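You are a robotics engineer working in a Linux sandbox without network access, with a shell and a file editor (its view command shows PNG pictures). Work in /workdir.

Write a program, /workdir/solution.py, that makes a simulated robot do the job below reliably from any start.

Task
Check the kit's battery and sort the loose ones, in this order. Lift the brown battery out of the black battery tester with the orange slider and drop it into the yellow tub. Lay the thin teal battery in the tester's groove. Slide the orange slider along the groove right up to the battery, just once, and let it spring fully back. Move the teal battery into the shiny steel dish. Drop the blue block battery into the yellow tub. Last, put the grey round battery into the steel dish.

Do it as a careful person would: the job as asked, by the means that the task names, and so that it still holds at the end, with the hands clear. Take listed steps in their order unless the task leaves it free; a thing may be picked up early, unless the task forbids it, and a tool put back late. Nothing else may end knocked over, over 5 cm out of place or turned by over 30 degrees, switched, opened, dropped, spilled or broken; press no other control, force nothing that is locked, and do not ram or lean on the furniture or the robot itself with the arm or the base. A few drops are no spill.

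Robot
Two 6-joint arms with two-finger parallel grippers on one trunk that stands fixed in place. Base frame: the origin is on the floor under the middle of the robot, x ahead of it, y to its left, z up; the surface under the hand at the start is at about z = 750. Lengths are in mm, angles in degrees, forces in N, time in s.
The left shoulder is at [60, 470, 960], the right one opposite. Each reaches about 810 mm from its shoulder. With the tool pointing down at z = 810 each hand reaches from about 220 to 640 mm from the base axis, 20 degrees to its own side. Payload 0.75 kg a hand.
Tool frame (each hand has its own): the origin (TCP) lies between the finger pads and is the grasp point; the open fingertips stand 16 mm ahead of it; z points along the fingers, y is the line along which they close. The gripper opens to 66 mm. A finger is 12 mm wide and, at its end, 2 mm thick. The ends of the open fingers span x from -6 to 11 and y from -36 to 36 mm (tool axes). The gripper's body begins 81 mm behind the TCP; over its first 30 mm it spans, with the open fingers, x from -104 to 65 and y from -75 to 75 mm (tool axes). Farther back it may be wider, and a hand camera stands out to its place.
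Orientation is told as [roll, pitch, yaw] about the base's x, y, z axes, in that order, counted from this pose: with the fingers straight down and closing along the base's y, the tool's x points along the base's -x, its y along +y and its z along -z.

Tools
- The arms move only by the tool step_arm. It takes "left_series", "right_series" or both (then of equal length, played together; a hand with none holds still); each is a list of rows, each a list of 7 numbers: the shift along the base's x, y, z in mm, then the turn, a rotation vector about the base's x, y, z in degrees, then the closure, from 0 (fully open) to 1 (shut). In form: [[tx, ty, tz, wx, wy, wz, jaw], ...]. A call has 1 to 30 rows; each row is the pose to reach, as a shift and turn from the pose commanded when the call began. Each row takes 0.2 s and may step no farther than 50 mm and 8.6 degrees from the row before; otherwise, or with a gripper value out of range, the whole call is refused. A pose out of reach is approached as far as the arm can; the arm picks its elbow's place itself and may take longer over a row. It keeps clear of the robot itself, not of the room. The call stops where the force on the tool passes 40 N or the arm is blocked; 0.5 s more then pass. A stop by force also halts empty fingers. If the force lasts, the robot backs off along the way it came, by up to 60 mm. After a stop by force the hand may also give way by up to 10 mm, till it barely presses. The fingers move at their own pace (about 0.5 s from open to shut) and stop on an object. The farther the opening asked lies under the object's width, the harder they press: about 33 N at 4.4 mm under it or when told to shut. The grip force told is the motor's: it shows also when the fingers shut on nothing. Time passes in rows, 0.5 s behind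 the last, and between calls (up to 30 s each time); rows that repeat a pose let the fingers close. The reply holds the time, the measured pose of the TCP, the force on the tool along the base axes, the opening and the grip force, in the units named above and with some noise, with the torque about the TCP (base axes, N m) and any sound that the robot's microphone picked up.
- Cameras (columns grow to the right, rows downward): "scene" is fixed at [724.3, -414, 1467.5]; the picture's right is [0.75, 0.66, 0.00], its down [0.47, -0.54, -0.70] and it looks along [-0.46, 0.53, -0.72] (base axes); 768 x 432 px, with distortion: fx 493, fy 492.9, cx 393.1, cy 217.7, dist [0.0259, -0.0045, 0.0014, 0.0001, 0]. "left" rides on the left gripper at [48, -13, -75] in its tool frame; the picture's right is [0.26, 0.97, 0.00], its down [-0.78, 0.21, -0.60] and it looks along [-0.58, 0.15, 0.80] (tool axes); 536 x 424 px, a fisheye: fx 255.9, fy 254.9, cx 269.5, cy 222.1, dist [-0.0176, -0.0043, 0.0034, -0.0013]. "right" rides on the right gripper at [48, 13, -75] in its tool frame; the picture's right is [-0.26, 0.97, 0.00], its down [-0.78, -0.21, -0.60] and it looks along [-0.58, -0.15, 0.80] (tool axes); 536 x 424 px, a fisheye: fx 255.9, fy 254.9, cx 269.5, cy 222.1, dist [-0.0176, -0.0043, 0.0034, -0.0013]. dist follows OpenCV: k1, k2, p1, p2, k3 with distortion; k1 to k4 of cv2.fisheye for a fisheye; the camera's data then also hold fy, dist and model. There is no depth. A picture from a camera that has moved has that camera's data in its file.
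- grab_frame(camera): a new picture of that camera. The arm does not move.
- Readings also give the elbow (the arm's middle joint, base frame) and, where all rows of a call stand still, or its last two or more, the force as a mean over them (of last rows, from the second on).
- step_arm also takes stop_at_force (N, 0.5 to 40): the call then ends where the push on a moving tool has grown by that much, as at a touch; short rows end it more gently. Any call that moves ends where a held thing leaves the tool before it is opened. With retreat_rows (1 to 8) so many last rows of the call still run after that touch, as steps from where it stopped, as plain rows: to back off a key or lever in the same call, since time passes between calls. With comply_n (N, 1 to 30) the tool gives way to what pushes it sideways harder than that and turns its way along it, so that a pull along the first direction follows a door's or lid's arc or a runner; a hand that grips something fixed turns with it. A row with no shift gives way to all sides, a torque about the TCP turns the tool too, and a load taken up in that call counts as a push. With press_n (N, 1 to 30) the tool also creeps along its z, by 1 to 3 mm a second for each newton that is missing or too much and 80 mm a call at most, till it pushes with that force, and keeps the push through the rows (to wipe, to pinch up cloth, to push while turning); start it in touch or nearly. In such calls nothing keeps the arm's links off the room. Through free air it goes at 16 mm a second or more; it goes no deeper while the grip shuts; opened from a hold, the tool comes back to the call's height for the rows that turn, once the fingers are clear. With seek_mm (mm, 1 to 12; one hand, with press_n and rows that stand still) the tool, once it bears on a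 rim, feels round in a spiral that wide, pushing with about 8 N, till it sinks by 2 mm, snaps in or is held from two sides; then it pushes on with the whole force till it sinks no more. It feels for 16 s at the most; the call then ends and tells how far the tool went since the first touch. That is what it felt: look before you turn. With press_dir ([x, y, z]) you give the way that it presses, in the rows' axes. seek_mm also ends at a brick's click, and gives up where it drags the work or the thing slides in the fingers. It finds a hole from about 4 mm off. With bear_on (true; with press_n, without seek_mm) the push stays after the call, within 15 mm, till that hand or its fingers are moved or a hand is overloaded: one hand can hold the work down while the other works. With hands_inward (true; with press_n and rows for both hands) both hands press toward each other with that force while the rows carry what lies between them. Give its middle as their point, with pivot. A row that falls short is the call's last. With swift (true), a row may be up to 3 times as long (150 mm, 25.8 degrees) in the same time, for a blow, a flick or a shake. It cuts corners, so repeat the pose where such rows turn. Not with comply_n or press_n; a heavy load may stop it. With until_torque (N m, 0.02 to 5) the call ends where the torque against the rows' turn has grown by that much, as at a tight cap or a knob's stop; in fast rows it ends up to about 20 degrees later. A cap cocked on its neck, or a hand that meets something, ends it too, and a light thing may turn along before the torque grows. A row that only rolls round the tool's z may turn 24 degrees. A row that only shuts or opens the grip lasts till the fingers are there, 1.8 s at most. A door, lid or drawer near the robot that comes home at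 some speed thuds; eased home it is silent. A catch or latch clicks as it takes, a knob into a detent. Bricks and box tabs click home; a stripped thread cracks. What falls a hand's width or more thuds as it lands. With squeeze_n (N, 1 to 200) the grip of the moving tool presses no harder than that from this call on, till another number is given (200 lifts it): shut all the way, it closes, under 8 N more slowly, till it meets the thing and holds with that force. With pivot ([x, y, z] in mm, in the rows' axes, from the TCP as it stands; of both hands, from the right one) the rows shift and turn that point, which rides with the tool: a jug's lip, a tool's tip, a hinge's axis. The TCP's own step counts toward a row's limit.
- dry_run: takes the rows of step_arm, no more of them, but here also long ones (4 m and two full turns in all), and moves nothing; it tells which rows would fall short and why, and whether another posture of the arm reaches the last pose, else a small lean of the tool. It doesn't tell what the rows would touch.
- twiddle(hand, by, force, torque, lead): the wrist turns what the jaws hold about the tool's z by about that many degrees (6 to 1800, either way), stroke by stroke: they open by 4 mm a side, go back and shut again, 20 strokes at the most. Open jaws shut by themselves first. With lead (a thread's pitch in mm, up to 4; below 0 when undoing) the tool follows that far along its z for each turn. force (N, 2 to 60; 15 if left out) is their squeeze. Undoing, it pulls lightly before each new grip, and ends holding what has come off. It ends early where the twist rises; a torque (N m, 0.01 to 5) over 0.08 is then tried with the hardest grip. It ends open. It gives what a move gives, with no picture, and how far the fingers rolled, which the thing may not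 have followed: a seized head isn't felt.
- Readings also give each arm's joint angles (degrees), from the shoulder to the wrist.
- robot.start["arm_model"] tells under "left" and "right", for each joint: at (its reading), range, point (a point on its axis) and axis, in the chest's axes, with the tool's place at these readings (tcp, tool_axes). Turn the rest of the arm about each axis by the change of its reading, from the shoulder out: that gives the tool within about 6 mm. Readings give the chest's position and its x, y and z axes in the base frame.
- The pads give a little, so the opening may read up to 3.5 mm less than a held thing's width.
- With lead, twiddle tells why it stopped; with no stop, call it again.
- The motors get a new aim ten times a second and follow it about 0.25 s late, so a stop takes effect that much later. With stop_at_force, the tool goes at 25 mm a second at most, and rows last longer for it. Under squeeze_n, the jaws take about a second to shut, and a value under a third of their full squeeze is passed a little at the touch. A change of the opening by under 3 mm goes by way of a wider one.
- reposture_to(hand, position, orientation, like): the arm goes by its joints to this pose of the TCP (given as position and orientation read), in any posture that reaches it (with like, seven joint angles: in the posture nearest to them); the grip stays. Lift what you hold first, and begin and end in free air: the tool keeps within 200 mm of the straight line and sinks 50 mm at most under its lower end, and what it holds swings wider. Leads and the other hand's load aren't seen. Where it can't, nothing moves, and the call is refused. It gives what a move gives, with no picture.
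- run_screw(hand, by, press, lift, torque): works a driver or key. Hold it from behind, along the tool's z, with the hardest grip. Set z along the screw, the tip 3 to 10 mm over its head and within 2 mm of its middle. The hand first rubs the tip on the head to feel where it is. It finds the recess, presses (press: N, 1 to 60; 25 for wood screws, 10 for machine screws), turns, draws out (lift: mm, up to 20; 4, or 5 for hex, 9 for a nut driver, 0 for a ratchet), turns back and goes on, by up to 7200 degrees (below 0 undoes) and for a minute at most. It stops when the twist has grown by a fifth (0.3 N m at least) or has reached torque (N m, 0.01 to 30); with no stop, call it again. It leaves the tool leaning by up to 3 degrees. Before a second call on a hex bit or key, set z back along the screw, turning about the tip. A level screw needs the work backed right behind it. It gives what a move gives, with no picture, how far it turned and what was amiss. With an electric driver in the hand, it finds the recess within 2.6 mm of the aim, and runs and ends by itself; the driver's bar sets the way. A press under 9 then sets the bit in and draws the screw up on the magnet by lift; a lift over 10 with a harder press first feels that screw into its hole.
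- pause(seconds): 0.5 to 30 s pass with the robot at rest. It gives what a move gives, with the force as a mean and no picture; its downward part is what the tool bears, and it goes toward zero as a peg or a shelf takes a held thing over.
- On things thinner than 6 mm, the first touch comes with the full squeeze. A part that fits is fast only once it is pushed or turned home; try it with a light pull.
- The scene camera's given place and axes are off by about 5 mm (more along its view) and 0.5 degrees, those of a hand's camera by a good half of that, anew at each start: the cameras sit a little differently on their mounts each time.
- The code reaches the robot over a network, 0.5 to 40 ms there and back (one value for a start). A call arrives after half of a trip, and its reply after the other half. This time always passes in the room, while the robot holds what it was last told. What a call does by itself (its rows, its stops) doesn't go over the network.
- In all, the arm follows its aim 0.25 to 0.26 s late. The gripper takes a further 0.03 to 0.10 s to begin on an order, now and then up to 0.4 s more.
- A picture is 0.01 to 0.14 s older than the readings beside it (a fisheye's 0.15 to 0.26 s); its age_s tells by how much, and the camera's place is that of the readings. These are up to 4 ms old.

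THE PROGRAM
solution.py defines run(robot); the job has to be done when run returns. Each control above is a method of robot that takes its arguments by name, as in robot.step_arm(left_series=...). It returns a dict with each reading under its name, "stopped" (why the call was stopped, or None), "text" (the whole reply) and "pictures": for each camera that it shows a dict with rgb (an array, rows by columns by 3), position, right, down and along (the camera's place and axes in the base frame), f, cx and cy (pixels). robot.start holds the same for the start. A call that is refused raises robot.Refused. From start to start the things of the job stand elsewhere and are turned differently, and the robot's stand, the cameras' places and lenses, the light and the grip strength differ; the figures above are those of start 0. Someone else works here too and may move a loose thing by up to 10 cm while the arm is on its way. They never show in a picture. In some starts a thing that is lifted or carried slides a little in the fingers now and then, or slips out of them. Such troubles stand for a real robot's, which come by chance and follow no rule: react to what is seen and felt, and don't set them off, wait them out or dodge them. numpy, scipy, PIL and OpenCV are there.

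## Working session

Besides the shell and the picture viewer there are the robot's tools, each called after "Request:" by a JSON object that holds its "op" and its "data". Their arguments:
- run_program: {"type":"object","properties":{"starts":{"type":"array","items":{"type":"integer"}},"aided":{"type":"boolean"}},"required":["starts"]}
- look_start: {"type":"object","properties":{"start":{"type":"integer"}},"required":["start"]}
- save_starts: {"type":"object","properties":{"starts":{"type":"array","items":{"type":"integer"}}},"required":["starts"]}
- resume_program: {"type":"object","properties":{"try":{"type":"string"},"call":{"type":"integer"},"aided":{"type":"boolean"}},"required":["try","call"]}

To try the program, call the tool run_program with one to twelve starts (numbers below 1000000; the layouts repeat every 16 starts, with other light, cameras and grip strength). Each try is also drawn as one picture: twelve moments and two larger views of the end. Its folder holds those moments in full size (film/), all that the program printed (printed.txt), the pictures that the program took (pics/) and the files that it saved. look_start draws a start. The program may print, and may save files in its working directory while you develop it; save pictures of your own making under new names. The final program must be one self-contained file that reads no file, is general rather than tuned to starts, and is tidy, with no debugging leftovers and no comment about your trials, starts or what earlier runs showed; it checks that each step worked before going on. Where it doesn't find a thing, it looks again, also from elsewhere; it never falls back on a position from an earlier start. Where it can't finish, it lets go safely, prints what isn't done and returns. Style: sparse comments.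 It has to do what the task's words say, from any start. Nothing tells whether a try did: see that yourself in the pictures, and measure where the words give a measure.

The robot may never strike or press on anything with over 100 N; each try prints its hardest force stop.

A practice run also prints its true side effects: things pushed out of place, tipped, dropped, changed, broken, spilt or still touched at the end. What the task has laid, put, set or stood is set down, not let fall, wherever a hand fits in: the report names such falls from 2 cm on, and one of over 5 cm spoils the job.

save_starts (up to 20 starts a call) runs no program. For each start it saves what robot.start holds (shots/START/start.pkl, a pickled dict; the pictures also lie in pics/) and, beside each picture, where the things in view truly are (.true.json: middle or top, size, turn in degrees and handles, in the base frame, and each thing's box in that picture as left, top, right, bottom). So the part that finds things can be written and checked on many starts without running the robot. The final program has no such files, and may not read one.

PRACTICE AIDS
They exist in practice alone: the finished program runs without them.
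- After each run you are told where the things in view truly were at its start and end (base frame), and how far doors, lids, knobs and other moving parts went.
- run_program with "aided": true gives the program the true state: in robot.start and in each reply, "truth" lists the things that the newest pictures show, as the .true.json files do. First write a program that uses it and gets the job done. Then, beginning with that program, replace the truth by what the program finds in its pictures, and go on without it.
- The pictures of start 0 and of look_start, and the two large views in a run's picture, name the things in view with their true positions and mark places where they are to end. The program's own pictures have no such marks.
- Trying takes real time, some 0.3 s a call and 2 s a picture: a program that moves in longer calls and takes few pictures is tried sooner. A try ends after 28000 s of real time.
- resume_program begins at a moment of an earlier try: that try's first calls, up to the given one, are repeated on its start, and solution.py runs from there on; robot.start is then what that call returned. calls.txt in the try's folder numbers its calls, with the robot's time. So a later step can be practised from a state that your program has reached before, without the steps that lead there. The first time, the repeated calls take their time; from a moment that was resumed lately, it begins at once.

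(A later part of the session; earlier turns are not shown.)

View /workdir/runs/028_start100/film.png

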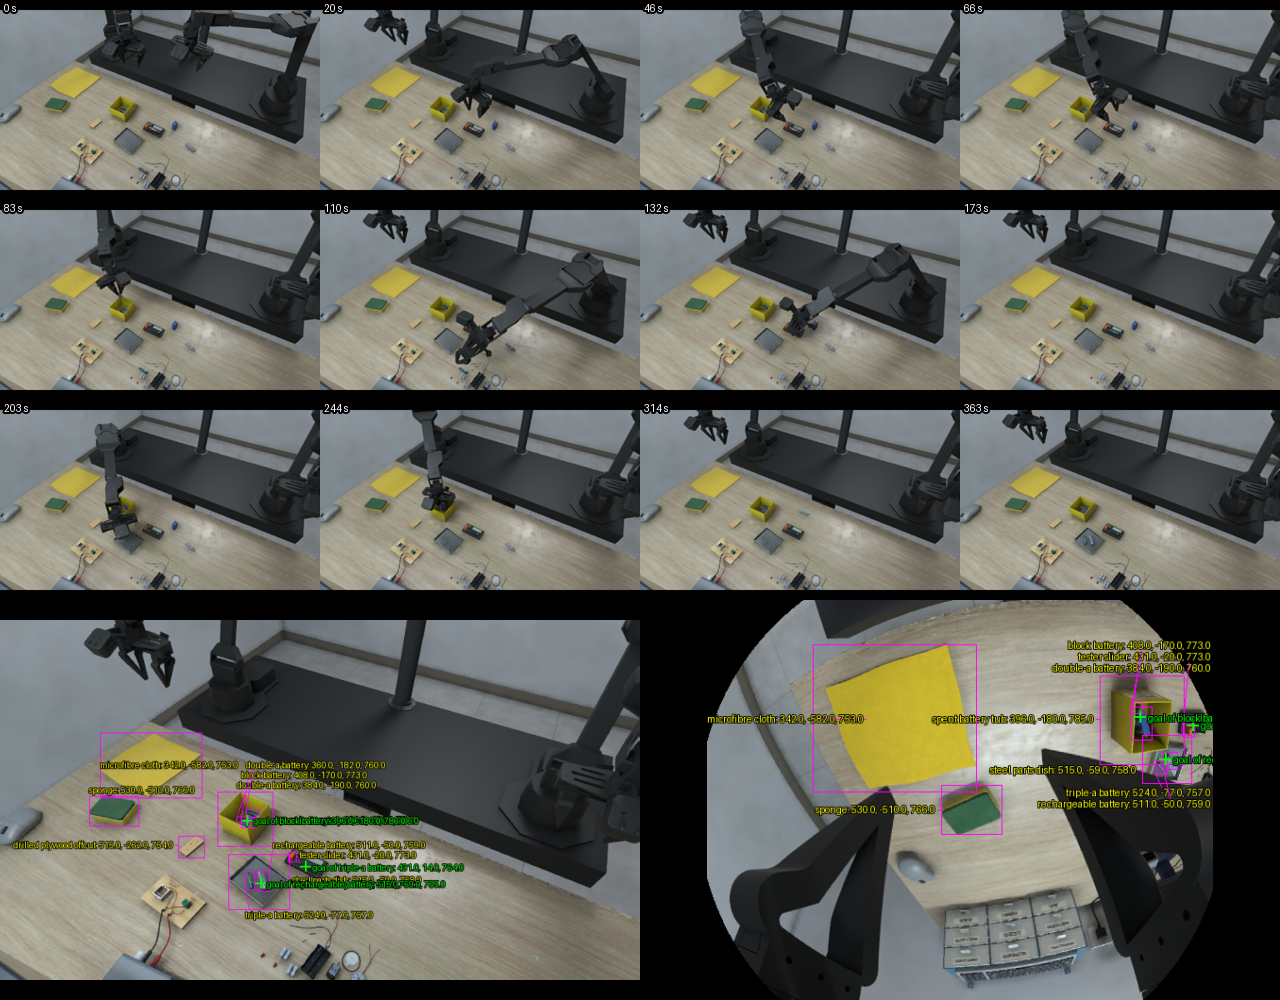

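Request:
{"op": "run_program", "data": {"starts": [108,109,110,111,112,113,114,115]}}

```text
start 108: the program ran to its end; ended at 382 s after 205 calls; force stops 0; side effects: none; picture: runs/029_start108/film.png
truly, at the start (base frame, mm): double-a battery middle [370.0, 11.0, 771.0], turned -90.0 degrees; spent battery tub middle [345.0, -180.0, 785.0], turned -90.0 degrees; triple-a battery middle [549.0, 74.0, 755.0], turned -90.0 degrees; tester groove top [370.0, 11.0, 764.0], turned -90.0 degrees; tester slider middle [370.0, -22.0, 773.0], slid to -0.0 (shut 0.0, open 14.0); steel parts dish middle [461.0, -135.0, 758.0], turned -104.0 degrees; block battery middle [308.0, 98.0, 774.0], turned 33.0 degrees; rechargeable battery middle [369.0, 256.0, 757.0], turned -46.0 degrees; double-a battery middle [325.0, -180.0, 760.0], turned -82.0 degrees; triple-a battery middle [368.0, -174.0, 758.0], turned -86.0 degrees; triple-a battery middle [348.0, -183.0, 758.0], turned -99.0 degrees; battery tester middle [360.0, 10.0, 764.0], turned -90.0 degrees; drilled plywood offcut middle [465.0, -262.0, 754.0], turned -8.0 degrees; test jig middle [595.0, -195.0, 764.0], turned -94.0 degrees; sprung jaw middle [601.0, -224.0, 767.0], slid to -0.0 (shut 0.0, open 3.0); black holder lead middle [505.0, 114.0, 751.0]
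truly, at the end (base frame, mm): double-a battery middle [326.0, -179.0, 760.0], turned -86.0 degrees; spent battery tub middle [345.0, -180.0, 785.0], turned -90.0 degrees; triple-a battery middle [482.0, -116.0, 757.0], turned -74.0 degrees; tester groove top [373.0, 13.0, 764.0], turned -90.0 degrees; tester slider middle [373.0, -20.0, 773.0], slid to -0.0 (shut 0.0, open 14.0); steel parts dish middle [461.0, -135.0, 758.0], turned -104.0 degrees; block battery middle [345.0, -176.0, 774.0], turned 4.0 degrees; rechargeable battery middle [450.0, -148.0, 759.0], turned -73.0 degrees; microfibre cloth middle [292.0, -582.0, 753.0], its own corners [[189.0, -475.0, 753.0], [183.0, -679.0, 753.0], [389.0, -686.0, 753.0], [395.0, -481.0, 754.0]], 100% lying open; dynamo crank middle [457.0, 637.0, 818.0], turned to 0.0 degrees (shut 0.0, open 360.0); sponge middle [480.0, -510.0, 766.0]; hand dynamo middle [460.0, 670.0, 773.0], turned -95.0 degrees; propeller middle [589.0, 521.0, 810.0], turned -82.0 degrees; drilled plywood offcut middle [465.0, -262.0, 754.0], turned -8.0 degrees; double-a battery middle [311.0, -182.0, 760.0], turned -87.0 degrees; triple-a battery middle [382.0, -174.0, 758.0], turned -90.0 degrees
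truly, parts that move: tester slider slides from 0 (shut) to 14 (open) mm: -0 at the start, -0 to 12.7 on the way, -0 at the end; sprung jaw slides from 0 (shut) to 3 (open) mm: -0 at the start, -0 to -0 on the way, -0 at the end; connector lever seven turns from 0 (shut) to 16 (open) degrees: -0 at the start, -0 to -0 on the way, -0 at the end; connector lever five turns from 0 (shut) to 16 (open) degrees: -0 at the start, -0 to -0 on the way, -0 at the end; holder second spring slides from 0 (shut) to 9 (open) mm: -0 at the start, -0 to -0 on the way, -0 at the end; dynamo crank turns from 0 (shut) to 360 (open) degrees: 0 at the start, 0 to 0 on the way, 0 at the end; connector lever eight turns from 0 (shut) to 16 (open) degrees: -0 at the start, -0 to -0 on the way, -0 at the end; connector lever six turns from 0 (shut) to 16 (open) degrees: -0 at the start, -0 to -0 on the way, -0 at the end

start 109: the program ran to its end; ended at 295 s after 173 calls; force stops 0; side effects: none; picture: runs/029_start109/film.png
truly, at the start (base frame, mm): double-a battery middle [370.0, 111.0, 771.0], turned -90.0 degrees; spent battery tub middle [345.0, -80.0, 785.0], turned -90.0 degrees; triple-a battery middle [549.0, 174.0, 755.0], turned -90.0 degrees; tester groove top [370.0, 111.0, 764.0], turned -90.0 degrees; tester slider middle [370.0, 78.0, 773.0], slid to -0.0 (shut 0.0, open 14.0); steel parts dish middle [509.0, 54.0, 758.0], turned -109.0 degrees; block battery middle [285.0, 200.0, 774.0], turned -90.0 degrees; rechargeable battery middle [369.0, 235.0, 757.0], turned 15.0 degrees; double-a battery middle [325.0, -80.0, 760.0], turned -82.0 degrees; red holder lead middle [476.0, 236.0, 751.0]; triple-a battery middle [348.0, -83.0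, 758.0], turned -99.0 degrees; triple-a battery middle [368.0, -74.0, 758.0], turned -86.0 degrees; battery tester middle [360.0, 110.0, 764.0], turned -90.0 degrees; black holder lead middle [505.0, 214.0, 751.0]; black motor lead middle [501.0, 335.0, 751.0]; large pulley middle [515.0, 306.0, 751.0], turned -103.0 degrees
truly, at the end (base frame, mm): spent battery tub middle [345.0, -80.0, 785.0], turned -90.0 degrees; triple-a battery middle [507.0, 76.0, 757.0], turned -19.0 degrees; tester groove top [381.0, 105.0, 764.0], turned -92.0 degrees; tester slider middle [379.0, 72.0, 773.0], slid to -0.0 (shut 0.0, open 14.0); steel parts dish middle [509.0, 57.0, 758.0], turned -109.0 degrees; block battery middle [343.0, -77.0, 771.0], turned -95.0 degrees; rechargeable battery middle [506.0, 34.0, 759.0], turned 12.0 degrees; microfibre cloth middle [292.0, -482.0, 753.0], its own corners [[189.0, -375.0, 753.0], [183.0, -579.0, 753.0], [389.0, -586.0, 753.0], [395.0, -381.0, 754.0]], 100% lying open; sponge middle [480.0, -410.0, 766.0]; red motor lead middle [501.0, 341.0, 751.0]; black motor lead middle [501.0, 335.0, 751.0]; large pulley middle [515.0, 306.0, 751.0], turned -103.0 degrees; drive belt middle [520.0, 306.0, 751.0]; round motor middle [546.0, 334.0, 756.0], turned -90.0 degrees; small pulley middle [531.0, 301.0, 752.0], turned -103.0 degrees; red holder lead middle [476.0, 236.0, 751.0]
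truly, parts that move: tester slider slides from 0 (shut) to 14 (open) mm: -0 at the start, -0 to 12.7 on the way, -0 at the end; connector lever seven turns from 0 (shut) to 16 (open) degrees: -0 at the start, -0 to -0 on the way, -0 at the end; connector lever five turns from 0 (shut) to 16 (open) degrees: -0 at the start, -0 to -0 on the way, -0 at the end; holder second spring slides from 0 (shut) to 9 (open) mm: -0 at the start, -0 to -0 on the way, -0 at the end; connector lever eight turns from 0 (shut) to 16 (open) degrees: -0 at the start, -0 to -0 on the way, -0 at the end; sprung jaw slides from 0 (shut) to 3 (open) mm: -0 at the start, -0 to -0 on the way, -0 at the end; connector lever six turns from 0 (shut) to 16 (open) degrees: -0 at the start, -0 to -0 on the way, -0 at the end; connector lever three turns from 0 (shut) to 16 (open) degrees: -0 at the start, -0 to -0 on the way, -0 at the end

start 110: the program ran to its end; ended at 404 s after 231 calls; force stops 0; side effects: none; picture: runs/029_start110/film.png
truly, at the start (base frame, mm): double-a battery middle [370.0, 111.0, 771.0], turned -90.0 degrees; spent battery tub middle [345.0, -80.0, 785.0], turned -90.0 degrees; triple-a battery middle [549.0, 174.0, 755.0], turned -90.0 degrees; tester groove top [370.0, 111.0, 764.0], turned -90.0 degrees; tester slider middle [370.0, 78.0, 773.0], slid to -0.0 (shut 0.0, open 14.0); steel parts dish middle [478.0, 49.0, 758.0], turned 71.0 degrees; block battery middle [257.0, 216.0, 774.0], turned -58.0 degrees; rechargeable battery middle [365.0, 352.0, 757.0], turned -76.0 degrees; double-a battery middle [325.0, -80.0, 760.0], turned -82.0 degrees; triple-a battery middle [348.0, -83.0, 758.0], turned -99.0 degrees; triple-a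 battery middle [368.0, -74.0, 758.0], turned -86.0 degrees; battery tester middle [360.0, 110.0, 764.0], turned -90.0 degrees; drilled plywood offcut middle [465.0, -162.0, 754.0], turned -8.0 degrees; red holder lead middle [476.0, 236.0, 751.0]; test jig middle [595.0, -95.0, 764.0], turned -94.0 degrees; sprung jaw middle [601.0, -124.0, 767.0], slid to -0.0 (shut 0.0, open 3.0)
truly, at the end (base frame, mm): double-a battery middle [359.0, -72.0, 760.0], turned -88.0 degrees; spent battery tub middle [345.0, -80.0, 785.0], turned -90.0 degrees; triple-a battery middle [489.0, -37.0, 757.0], turned -81.0 degrees; tester groove top [380.0, 104.0, 764.0], turned -90.0 degrees; tester slider middle [380.0, 70.0, 773.0], slid to -0.0 (shut 0.0, open 14.0); steel parts dish middle [471.0, -39.0, 758.0], turned 68.0 degrees; block battery middle [330.0, -93.0, 770.0], turned -87.0 degrees; rechargeable battery middle [458.0, -51.0, 759.0], turned -82.0 degrees; microfibre cloth middle [292.0, -482.0, 753.0], its own corners [[189.0, -375.0, 753.0], [183.0, -579.0, 753.0], [389.0, -586.0, 753.0], [395.0, -381.0, 754.0]], 100% lying open; sponge middle [480.0, -410.0, 766.0]; red motor lead middle [502.0, 341.0, 751.0]; black motor lead middle [501.0, 335.0, 751.0]; large pulley middle [515.0, 306.0, 751.0], turned -103.0 degrees; drive belt middle [520.0, 306.0, 751.0]; round motor middle [546.0, 333.0, 756.0], turned -90.0 degrees; red holder lead middle [476.0, 236.0, 751.0]
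truly, parts that move: tester slider slides from 0 (shut) to 14 (open) mm: -0 at the start, -0 to 12.7 on the way, -0 at the end; sprung jaw slides from 0 (shut) to 3 (open) mm: -0 at the start, -0 to -0 on the way, -0 at the end; holder second spring slides from 0 (shut) to 9 (open) mm: -0 at the start, -0 to -0 on the way, -0 at the end; connector lever seven turns from 0 (shut) to 16 (open) degrees: -0 at the start, -0 to -0 on the way, -0 at the end; connector lever five turns from 0 (shut) to 16 (open) degrees: -0 at the start, -0 to -0 on the way, -0 at the end; connector lever eight turns from 0 (shut) to 16 (open) degrees: -0 at the start, -0 to -0 on the way, -0 at the end; dynamo crank turns from 0 (shut) to 360 (open) degrees: 0 at the start, 0 to 0 on the way, 0 at the end; connector lever one turns from 0 (shut) to 16 (open) degrees: -0 at the start, -0 to -0 on the way, -0 at the end

start 111: the program ran to its end; ended at 299 s after 179 calls; force stops 0; side effects: none; picture: runs/029_start111/film.png
truly, at the start (base frame, mm): double-a battery middle [370.0, 111.0, 771.0], turned -90.0 degrees; spent battery tub middle [345.0, -80.0, 785.0], turned -90.0 degrees; triple-a battery middle [549.0, 174.0, 755.0], turned -90.0 degrees; tester groove top [370.0, 111.0, 764.0], turned -90.0 degrees; tester slider middle [370.0, 78.0, 773.0], slid to -0.0 (shut 0.0, open 14.0); steel parts dish middle [492.0, 45.0, 758.0], turned 82.0 degrees; block battery middle [272.0, 208.0, 774.0], turned -95.0 degrees; rechargeable battery middle [373.0, 228.0, 757.0], turned -63.0 degrees; double-a battery middle [325.0, -80.0, 760.0], turned -82.0 degrees; triple-a battery middle [348.0, -83.0, 758.0], turned -99.0 degrees; triple-a battery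 middle [368.0, -74.0, 758.0], turned -86.0 degrees; drilled plywood offcut middle [465.0, -162.0, 754.0], turned -8.0 degrees; large pulley middle [515.0, 306.0, 751.0], turned -103.0 degrees; drive belt middle [520.0, 306.0, 751.0]; red holder lead middle [476.0, 236.0, 751.0]; round motor middle [546.0, 333.0, 756.0], turned -90.0 degrees
truly, at the end (base frame, mm): double-a battery middle [335.0, -69.0, 760.0], turned -114.0 degrees; spent battery tub middle [345.0, -80.0, 785.0], turned -90.0 degrees; triple-a battery middle [496.0, 60.0, 757.0], turned -38.0 degrees; tester groove top [379.0, 110.0, 764.0], turned -90.0 degrees; tester slider middle [379.0, 76.0, 773.0], slid to -0.0 (shut 0.0, open 14.0); steel parts dish middle [495.0, 43.0, 758.0], turned 82.0 degrees; block battery middle [344.0, -91.0, 770.0], turned -95.0 degrees; rechargeable battery middle [483.0, 25.0, 759.0], turned -68.0 degrees; microfibre cloth middle [292.0, -482.0, 753.0], its own corners [[189.0, -375.0, 753.0], [183.0, -579.0, 753.0], [389.0, -586.0, 753.0], [395.0, -381.0, 754.0]], 100% lying open; sponge middle [480.0, -410.0, 766.0]; large pulley middle [515.0, 306.0, 751.0], turned -103.0 degrees; drive belt middle [520.0, 306.0, 751.0]; red holder lead middle [476.0, 236.0, 751.0]; flat-sided motor middle [558.0, 285.0, 757.0], turned -96.0 degrees; holder second spring middle [538.0, 240.0, 758.0], slid to -0.0 (shut 0.0, open 9.0); black holder lead middle [505.0, 214.0, 751.0]
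truly, parts that move: tester slider slides from 0 (shut) to 14 (open) mm: -0 at the start, -0 to 12.7 on the way, -0 at the end; holder second spring slides from 0 (shut) to 9 (open) mm: -0 at the start, -0 to -0 on the way, -0 at the end; connector lever seven turns from 0 (shut) to 16 (open) degrees: -0 at the start, -0 to -0 on the way, -0 at the end; connector lever five turns from 0 (shut) to 16 (open) degrees: -0 at the start, -0 to -0 on the way, -0 at the end; connector lever eight turns from 0 (shut) to 16 (open) degrees: -0 at the start, -0 to -0 on the way, -0 at the end; round motor shaft turns from 0 (shut) to 360 (open) degrees: -0 at the start, -0 to -0 on the way, -0 at the end; connector lever six turns from 0 (shut) to 16 (open) degrees: -0 at the start, -0 to -0 on the way, -0 at the end; sprung jaw slides from 0 (shut) to 3 (open) mm: -0 at the start, -0 to -0 on the way, -0 at the end

start 112: the program ran to its end; ended at 370 s after 196 calls; force stops 0; side effects: none; picture: runs/029_start112/film.png
truly, at the start (base frame, mm): double-a battery middle [370.0, 61.0, 771.0], turned -90.0 degrees; spent battery tub middle [345.0, -130.0, 785.0], turned -90.0 degrees; triple-a battery middle [549.0, 124.0, 755.0], turned -90.0 degrees; tester groove top [370.0, 61.0, 764.0], turned -90.0 degrees; tester slider middle [370.0, 28.0, 773.0], slid to -0.0 (shut 0.0, open 14.0); steel parts dish middle [473.0, -78.0, 758.0], turned -20.0 degrees; block battery middle [304.0, 170.0, 774.0], turned -7.0 degrees; rechargeable battery middle [374.0, 313.0, 757.0], turned -90.0 degrees; double-a battery middle [325.0, -130.0, 760.0], turned -82.0 degrees; triple-a battery middle [348.0, -133.0, 758.0], turned -99.0 degrees; triple-a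 battery middle [368.0, -124.0, 758.0], turned -86.0 degrees; battery tester middle [360.0, 60.0, 764.0], turned -90.0 degrees; red holder lead middle [476.0, 186.0, 751.0]; black holder lead middle [505.0, 164.0, 751.0]; black motor lead middle [501.0, 285.0, 751.0]; large pulley middle [515.0, 256.0, 751.0], turned -103.0 degrees
truly, at the end (base frame, mm): double-a battery middle [325.0, -121.0, 760.0], turned -90.0 degrees; spent battery tub middle [345.0, -130.0, 785.0], turned -90.0 degrees; triple-a battery middle [500.0, -71.0, 757.0], turned -110.0 degrees; tester groove top [381.0, 64.0, 764.0], turned -89.0 degrees; tester slider middle [382.0, 31.0, 773.0], slid to -0.0 (shut 0.0, open 14.0); steel parts dish middle [474.0, -77.0, 758.0], turned -19.0 degrees; block battery middle [362.0, -133.0, 772.0], turned -82.0 degrees; rechargeable battery middle [453.0, -80.0, 759.0], turned -50.0 degrees; microfibre cloth middle [292.0, -532.0, 753.0], its own corners [[189.0, -425.0, 753.0], [183.0, -629.0, 753.0], [389.0, -636.0, 753.0], [395.0, -431.0, 754.0]], 100% lying open; sponge middle [480.0, -460.0, 766.0]; red motor lead middle [501.0, 291.0, 751.0]; black motor lead middle [501.0, 285.0, 751.0]; large pulley middle [515.0, 256.0, 751.0], turned -103.0 degrees; round motor middle [546.0, 283.0, 756.0], turned -90.0 degrees; drilled plywood offcut middle [465.0, -212.0, 754.0], turned -8.0 degrees; drive belt middle [520.0, 256.0, 751.0]
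truly, parts that move: tester slider slides from 0 (shut) to 14 (open) mm: -0 at the start, -0 to 12.7 on the way, -0 at the end; connector lever seven turns from 0 (shut) to 16 (open) degrees: -0 at the start, -0 to -0 on the way, -0 at the end; connector lever five turns from 0 (shut) to 16 (open) degrees: -0 at the start, -0 to -0 on the way, -0 at the end; holder second spring slides from 0 (shut) to 9 (open) mm: -0 at the start, -0 to -0 on the way, -0 at the end; connector lever eight turns from 0 (shut) to 16 (open) degrees: -0 at the start, -0 to -0 on the way, -0 at the end; round motor shaft turns from 0 (shut) to 360 (open) degrees: -0 at the start, -0 to -0 on the way, -0 at the end; sprung jaw slides from 0 (shut) to 3 (open) mm: -0 at the start, -0 to -0 on the way, -0 at the end; connector lever six turns from 0 (shut) to 16 (open) degrees: -0 at the start, -0 to -0 on the way, -0 at the end

start 113: the program ran to its end; ended at 308 s after 176 calls; force stops 0; side effects: none; picture: runs/029_start113/film.png
truly, at the start (base frame, mm): double-a battery middle [370.0, 61.0, 771.0], turned -90.0 degrees; spent battery tub middle [345.0, -130.0, 785.0], turned -90.0 degrees; triple-a battery middle [549.0, 124.0, 755.0], turned -90.0 degrees; tester groove top [370.0, 61.0, 764.0], turned -90.0 degrees; tester slider middle [370.0, 28.0, 773.0], slid to -0.0 (shut 0.0, open 14.0); steel parts dish middle [473.0, -4.0, 758.0], turned 104.0 degrees; block battery middle [285.0, 159.0, 774.0], turned -76.0 degrees; rechargeable battery middle [373.0, 257.0, 757.0], turned -165.0 degrees; triple-a battery middle [368.0, -124.0, 758.0], turned -86.0 degrees; double-a battery middle [325.0, -130.0, 760.0], turned -82.0 degrees; triple-a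 battery middle [348.0, -133.0, 758.0], turned -99.0 degrees; battery tester middle [360.0, 60.0, 764.0], turned -90.0 degrees; red holder lead middle [476.0, 186.0, 751.0]; drilled plywood offcut middle [465.0, -212.0, 754.0], turned -8.0 degrees; black holder lead middle [505.0, 164.0, 751.0]; black motor lead middle [501.0, 285.0, 751.0]
truly, at the end (base frame, mm): double-a battery middle [324.0, -122.0, 760.0], turned -89.0 degrees; spent battery tub middle [345.0, -130.0, 785.0], turned -90.0 degrees; triple-a battery middle [457.0, 14.0, 757.0], turned -106.0 degrees; tester groove top [376.0, 62.0, 764.0], turned -89.0 degrees; tester slider middle [376.0, 29.0, 773.0], slid to -0.0 (shut 0.0, open 14.0); steel parts dish middle [471.0, -4.0, 758.0], turned 104.0 degrees; block battery middle [346.0, -112.0, 766.0], turned 115.0 degrees; rechargeable battery middle [492.0, -22.0, 759.0], turned -105.0 degrees; microfibre cloth middle [292.0, -532.0, 753.0], its own corners [[189.0, -425.0, 753.0], [183.0, -629.0, 753.0], [389.0, -636.0, 753.0], [395.0, -431.0, 754.0]], 100% lying open; sponge middle [480.0, -460.0, 766.0]; dynamo crank middle [457.0, 687.0, 818.0], turned to 0.0 degrees (shut 0.0, open 360.0); red motor lead middle [501.0, 291.0, 751.0]; black motor lead middle [501.0, 285.0, 751.0]; drilled plywood offcut middle [465.0, -212.0, 754.0], turned -8.0 degrees; large pulley middle [515.0, 256.0, 751.0], turned -103.0 degrees; round motor middle [546.0, 283.0, 756.0], turned -90.0 degrees
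truly, parts that move: tester slider slides from 0 (shut) to 14 (open) mm: -0 at the start, -0 to 12.7 on the way, -0 at the end; connector lever seven turns from 0 (shut) to 16 (open) degrees: -0 at the start, -0 to -0 on the way, -0 at the end; connector lever five turns from 0 (shut) to 16 (open) degrees: -0 at the start, -0 to -0 on the way, -0 at the end; holder second spring slides from 0 (shut) to 9 (open) mm: -0 at the start, -0 to -0 on the way, -0 at the end; round motor shaft turns from 0 (shut) to 360 (open) degrees: -0 at the start, -0 to -0 on the way, -0 at the end; connector lever eight turns from 0 (shut) to 16 (open) degrees: -0 at the start, -0 to -0 on the way, -0 at the end; sprung jaw slides from 0 (shut) to 3 (open) mm: -0 at the start, -0 to -0 on the way, -0 at the end; dynamo crank turns from 0 (shut) to 360 (open) degrees: 0 at the start, 0 to 0 on the way, 0 at the end

start 114: the program ran to its end; ended at 304 s after 173 calls; force stops 0; side effects: none; picture: runs/029_start114/film.png
truly, at the start (base frame, mm): double-a battery middle [370.0, 111.0, 771.0], turned -90.0 degrees; spent battery tub middle [345.0, -80.0, 785.0], turned -90.0 degrees; triple-a battery middle [549.0, 174.0, 755.0], turned -90.0 degrees; tester groove top [370.0, 111.0, 764.0], turned -90.0 degrees; tester slider middle [370.0, 78.0, 773.0], slid to -0.0 (shut 0.0, open 14.0); steel parts dish middle [478.0, 45.0, 758.0], turned 119.0 degrees; block battery middle [295.0, 188.0, 774.0], turned 122.0 degrees; rechargeable battery middle [345.0, 354.0, 757.0], turned -53.0 degrees; double-a battery middle [325.0, -80.0, 760.0], turned -82.0 degrees; triple-a battery middle [348.0, -83.0, 758.0], turned -99.0 degrees; triple-a battery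 middle [368.0, -74.0, 758.0], turned -86.0 degrees; drilled plywood offcut middle [465.0, -162.0, 754.0], turned -8.0 degrees; battery tester middle [360.0, 110.0, 764.0], turned -90.0 degrees; test jig middle [595.0, -95.0, 764.0], turned -94.0 degrees; sprung jaw middle [601.0, -124.0, 767.0], slid to -0.0 (shut 0.0, open 3.0); black test lead middle [655.0, -67.0, 776.0]
truly, at the end (base frame, mm): double-a battery middle [324.0, -87.0, 760.0], turned -90.0 degrees; spent battery tub middle [345.0, -80.0, 785.0], turned -90.0 degrees; triple-a battery middle [461.0, 58.0, 757.0], turned -91.0 degrees; tester groove top [383.0, 107.0, 764.0], turned -90.0 degrees; tester slider middle [383.0, 74.0, 773.0], slid to -0.0 (shut 0.0, open 14.0); steel parts dish middle [475.0, 44.0, 758.0], turned 119.0 degrees; block battery middle [363.0, -107.0, 769.0], turned 86.0 degrees; rechargeable battery middle [501.0, 31.0, 759.0], turned 90.0 degrees; microfibre cloth middle [292.0, -482.0, 753.0], its own corners [[189.0, -375.0, 753.0], [183.0, -579.0, 753.0], [389.0, -586.0, 753.0], [395.0, -381.0, 754.0]], 100% lying open; sponge middle [480.0, -410.0, 766.0]; dynamo crank middle [457.0, 737.0, 818.0], turned to 0.0 degrees (shut 0.0, open 360.0); large pulley middle [515.0, 306.0, 751.0], turned -103.0 degrees; drive belt middle [520.0, 306.0, 751.0]; round motor middle [546.0, 334.0, 756.0], turned -90.0 degrees; propeller middle [589.0, 621.0, 810.0], turned -82.0 degrees; black panel lead middle [586.0, 455.0, 751.0]
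truly, parts that move: tester slider slides from 0 (shut) to 14 (open) mm: -0 at the start, -0 to 12.7 on the way, -0 at the end; sprung jaw slides from 0 (shut) to 3 (open) mm: -0 at the start, -0 to -0 on the way, -0 at the end; connector lever eight turns from 0 (shut) to 16 (open) degrees: -0 at the start, -0 to -0 on the way, -0 at the end; connector lever seven turns from 0 (shut) to 16 (open) degrees: -0 at the start, -0 to -0 on the way, -0 at the end; connector lever five turns from 0 (shut) to 16 (open) degrees: -0 at the start, -0 to -0 on the way, -0 at the end; holder second spring slides from 0 (shut) to 9 (open) mm: -0 at the start, -0 to -0 on the way, -0 at the end; dynamo crank turns from 0 (shut) to 360 (open) degrees: 0 at the start, 0 to 0 on the way, 0 at the end; round motor shaft turns from 0 (shut) to 360 (open) degrees: -0 at the start, -0 to -0 on the way, -0 at the end

start 115: the program ran to its end; ended at 462 s after 238 calls; force stops 0; side effects: none; picture: runs/029_start115/film.png
truly, at the start (base frame, mm): double-a battery middle [370.0, 61.0, 771.0], turned -90.0 degrees; spent battery tub middle [345.0, -130.0, 785.0], turned -90.0 degrees; triple-a battery middle [549.0, 124.0, 755.0], turned -90.0 degrees; tester groove top [370.0, 61.0, 764.0], turned -90.0 degrees; tester slider middle [370.0, 28.0, 773.0], slid to -0.0 (shut 0.0, open 14.0); steel parts dish middle [559.0, 8.0, 758.0], turned -116.0 degrees; block battery middle [309.0, 138.0, 774.0], turned -127.0 degrees; rechargeable battery middle [382.0, 299.0, 757.0], turned -98.0 degrees; double-a battery middle [325.0, -130.0, 760.0], turned -82.0 degrees; triple-a battery middle [348.0, -133.0, 758.0], turned -99.0 degrees; triple-a battery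 middle [368.0, -124.0, 758.0], turned -86.0 degrees; battery tester middle [360.0, 60.0, 764.0], turned -90.0 degrees; drilled plywood offcut middle [465.0, -212.0, 754.0], turned -8.0 degrees; red holder lead middle [476.0, 186.0, 751.0]; black motor lead middle [501.0, 285.0, 751.0]; red motor lead middle [501.0, 291.0, 751.0]
truly, at the end (base frame, mm): double-a battery middle [357.0, -105.0, 765.0], turned 162.0 degrees; spent battery tub middle [345.0, -130.0, 785.0], turned -90.0 degrees; triple-a battery middle [559.0, 27.0, 757.0], turned -25.0 degrees; tester groove top [380.0, 59.0, 764.0], turned -90.0 degrees; tester slider middle [380.0, 26.0, 773.0], slid to -0.0 (shut 0.0, open 14.0); steel parts dish middle [561.0, 6.0, 758.0], turned -116.0 degrees; block battery middle [371.0, -143.0, 767.0], turned -180.0 degrees; rechargeable battery middle [545.0, -10.0, 759.0], turned -26.0 degrees; microfibre cloth middle [292.0, -532.0, 753.0], its own corners [[189.0, -425.0, 753.0], [183.0, -629.0, 753.0], [389.0, -636.0, 753.0], [395.0, -431.0, 754.0]], 100% lying open; sponge middle [480.0, -460.0, 766.0]; red motor lead middle [501.0, 291.0, 751.0]; black motor lead middle [501.0, 285.0, 751.0]; drilled plywood offcut middle [465.0, -212.0, 754.0], turned -8.0 degrees; large pulley middle [515.0, 256.0, 751.0], turned -103.0 degrees; round motor middle [546.0, 284.0, 756.0], turned -90.0 degrees; drive belt middle [520.0, 256.0, 751.0]
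truly, parts that move: tester slider slides from 0 (shut) to 14 (open) mm: -0 at the start, -0 to 12.7 on the way, -0 at the end; connector lever seven turns from 0 (shut) to 16 (open) degrees: -0 at the start, -0 to -0 on the way, -0 at the end; connector lever five turns from 0 (shut) to 16 (open) degrees: -0 at the start, -0 to -0 on the way, -0 at the end; holder second spring slides from 0 (shut) to 9 (open) mm: -0 at the start, -0 to -0 on the way, -0 at the end; connector lever eight turns from 0 (shut) to 16 (open) degrees: -0 at the start, -0 to -0 on the way, -0 at the end; connector lever six turns from 0 (shut) to 16 (open) degrees: -0 at the start, -0 to -0 on the way, -0 at the end; round motor shaft turns from 0 (shut) to 360 (open) degrees: -0 at the start, -0 to -0 on the way, -0 at the end; sprung jaw slides from 0 (shut) to 3 (open) mm: -0 at the start, -0 to -0 on the way, -0 at the end
```

```bash
cd /workdir; for d in runs/029*; do echo "$d printed: $(wc -c < $d/printed.txt) $(cat $d/printed.txt | head -3)"; done; ls runs/029_start109/pics | grep png | tr '\n' ' '; echo; ls runs/029_start110/pics | grep png | tr '\n' ' '; echo; ls runs/029_start115/pics | grep png | tr '\n' ' '; echo; ls runs/029_start110/film
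```

```text
runs/029_start108 printed: 0 
runs/029_start109 printed: 0 
runs/029_start110 printed: 0 
runs/029_start111 printed: 0 
runs/029_start112 printed: 0 
runs/029_start113 printed: 0 
runs/029_start114 printed: 0 
runs/029_start115 printed: 0 
000_left.png 000_right.png 000_scene.png 004_left.png 006_left.png 009_left.png 012_left.png 014_left.png 020_right.png 021_right.png 024_right.png 027_right.png 029_right.png 032_right.png 034_right.png 038_left.png 041_left.png 046_left.png 053_left.png 055_left.png 060_left.png 067_left.png 070_left.png 072_left.png 077_left.png 084_left.png 087_left.png 090_left.png 098_left.png 101_left.png 105_left.png 110_left.png 113_left.png 119_left.png 121_left.png 126_left.png 132_left.png 135_left.png 138_left.png 146_left.png 149_left.png 154_left.png 159_left.png 162_left.png 165_left.png 171_left.png 175_left.png 177_left.png 182_left.png 189_left.png 192_left.png 195_left.png 203_left.png 
000_left.png 000_right.png 000_scene.png 004_left.png 006_left.png 009_left.png 012_left.png 014_left.png 020_right.png 021_right.png 024_right.png 027_right.png 029_right.png 032_right.png 034_right.png 038_left.png 041_left.png 047_left.png 055_left.png 057_left.png 062_left.png 069_left.png 072_left.png 074_left.png 079_left.png 083_left.png 090_left.png 092_left.png 096_left.png 105_left.png 107_left.png 112_left.png 116_left.png 120_left.png 126_left.png 128_left.png 132_left.png 140_left.png 144_left.png 146_scene.png 148_left.png 150_left.png 154_left.png 158_left.png 166_left.png 168_left.png 172_left.png 175_left.png 183_left.png 186_left.png 191_left.png 196_left.png 199_left.png 203_left.png 209_left.png 213_left.png 215_left.png 220_left.png 227_left.png 230_left.png 237_left.png 242_right.png 247_right.png 255_right.png 257_right.png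 260_right.png 268_right.png 
000_left.png 000_right.png 000_scene.png 004_left.png 006_left.png 009_left.png 012_left.png 014_left.png 020_right.png 022_right.png 025_right.png 028_right.png 030_right.png 033_right.png 035_right.png 039_left.png 045_right.png 050_right.png 059_right.png 063_left.png 067_left.png 073_right.png 077_right.png 085_right.png 088_right.png 093_right.png 100_right.png 105_left.png 107_left.png 112_left.png 119_left.png 121_left.png 124_left.png 133_left.png 135_left.png 140_left.png 144_left.png 148_left.png 153_left.png 156_left.png 160_left.png 167_left.png 169_left.png 173_left.png 180_left.png 183_left.png 188_left.png 193_left.png 197_left.png 200_left.png 206_left.png 210_left.png 212_left.png 217_left.png 223_left.png 225_left.png 233_left.png 235_left.png 240_left.png 248_left.png 250_left.png 253_left.png 257_left.png 263_left.png 266_left.png 269_left.png 276_left.png 
00_0s.png
01_30s.png
02_48s.png
03_79s.png
04_102s.png
05_122s.png
06_153s.png
07_181s.png
08_224s.png
09_278s.png
10_331s.png
11_404s.png
```

View /workdir/runs/029_start110/film.png

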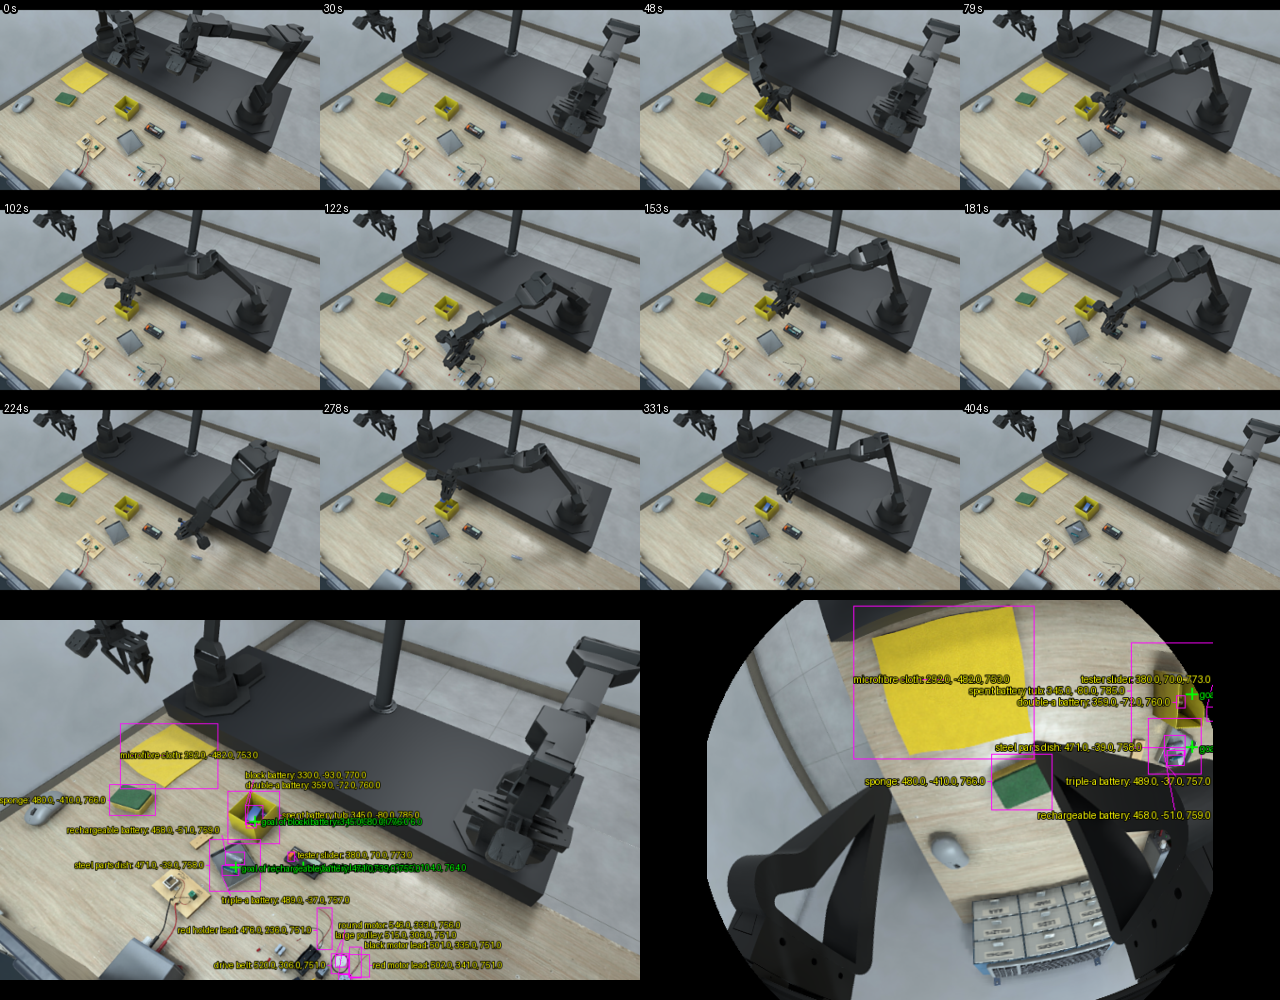

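View /workdir/runs/029_start115/film.png

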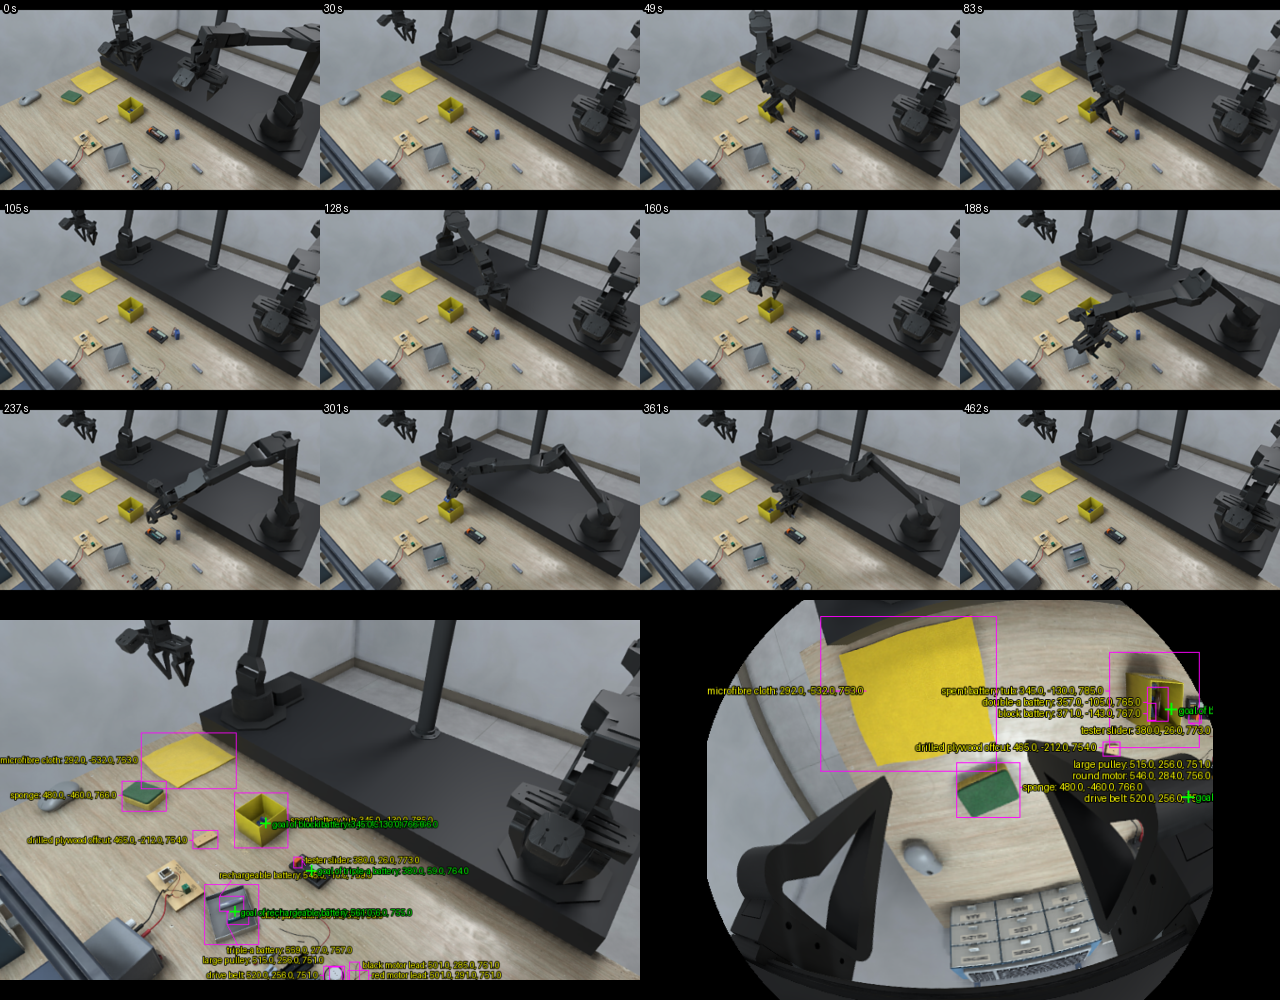

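```bash
cd /workdir; cat > dev/mont.py <<'E'
import sys,glob,cv2,numpy as np
run,ns,out=sys.argv[1],sys.argv[2].split(','),sys.argv[3]
ims=[]
for n in ns:
    f=glob.glob(f'runs/{run}/pics/{int(n):03d}_*.png')[0]
    im=cv2.resize(cv2.imread(f),(536,424)); cv2.putText(im,f.split('/')[-1],(5,20),0,0.6,(0,255,255),2); ims.append(im)
while len(ims)%3: ims.append(ims[0]*0)
cv2.imwrite(out,np.vstack([np.hstack(ims[i:i+3]) for i in range(0,len(ims),3)]))
E
python3 dev/mont.py 029_start115 45,50,59,63,67,73 /tmp/m115.png; python3 dev/mont.py 029_start110 96,105,107,112,116,120 /tmp/m110.png; python3 dev/mont.py 029_start109 46,55,60,67,165,171 /tmp/m109.png; sed -n 36,62p runs/029_start115/calls.txt | tr '\n' ';'
```

```text
36 86.8 s step_arm;37 88.3 s step_arm;38 88.4 s grab_frame;39 90.1 s step_arm;40 92.2 s step_arm;41 93.6 s step_arm;42 95.5 s step_arm;43 97.8 s step_arm;44 99.4 s step_arm;45 99.4 s grab_frame;46 105.3 s step_arm;47 109.1 s step_arm;48 109.2 s grab_frame;49 111.9 s step_arm;50 116.5 s step_arm;51 116.5 s grab_frame;52 121.7 s step_arm;53 127.0 s step_arm;54 128.2 s step_arm;55 128.2 s grab_frame;56 130.2 s step_arm;57 132.3 s step_arm;58 133.7 s step_arm;59 133.7 s grab_frame;60 135.1 s step_arm;61 137.3 s step_arm;62 138.6 s step_arm;
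```

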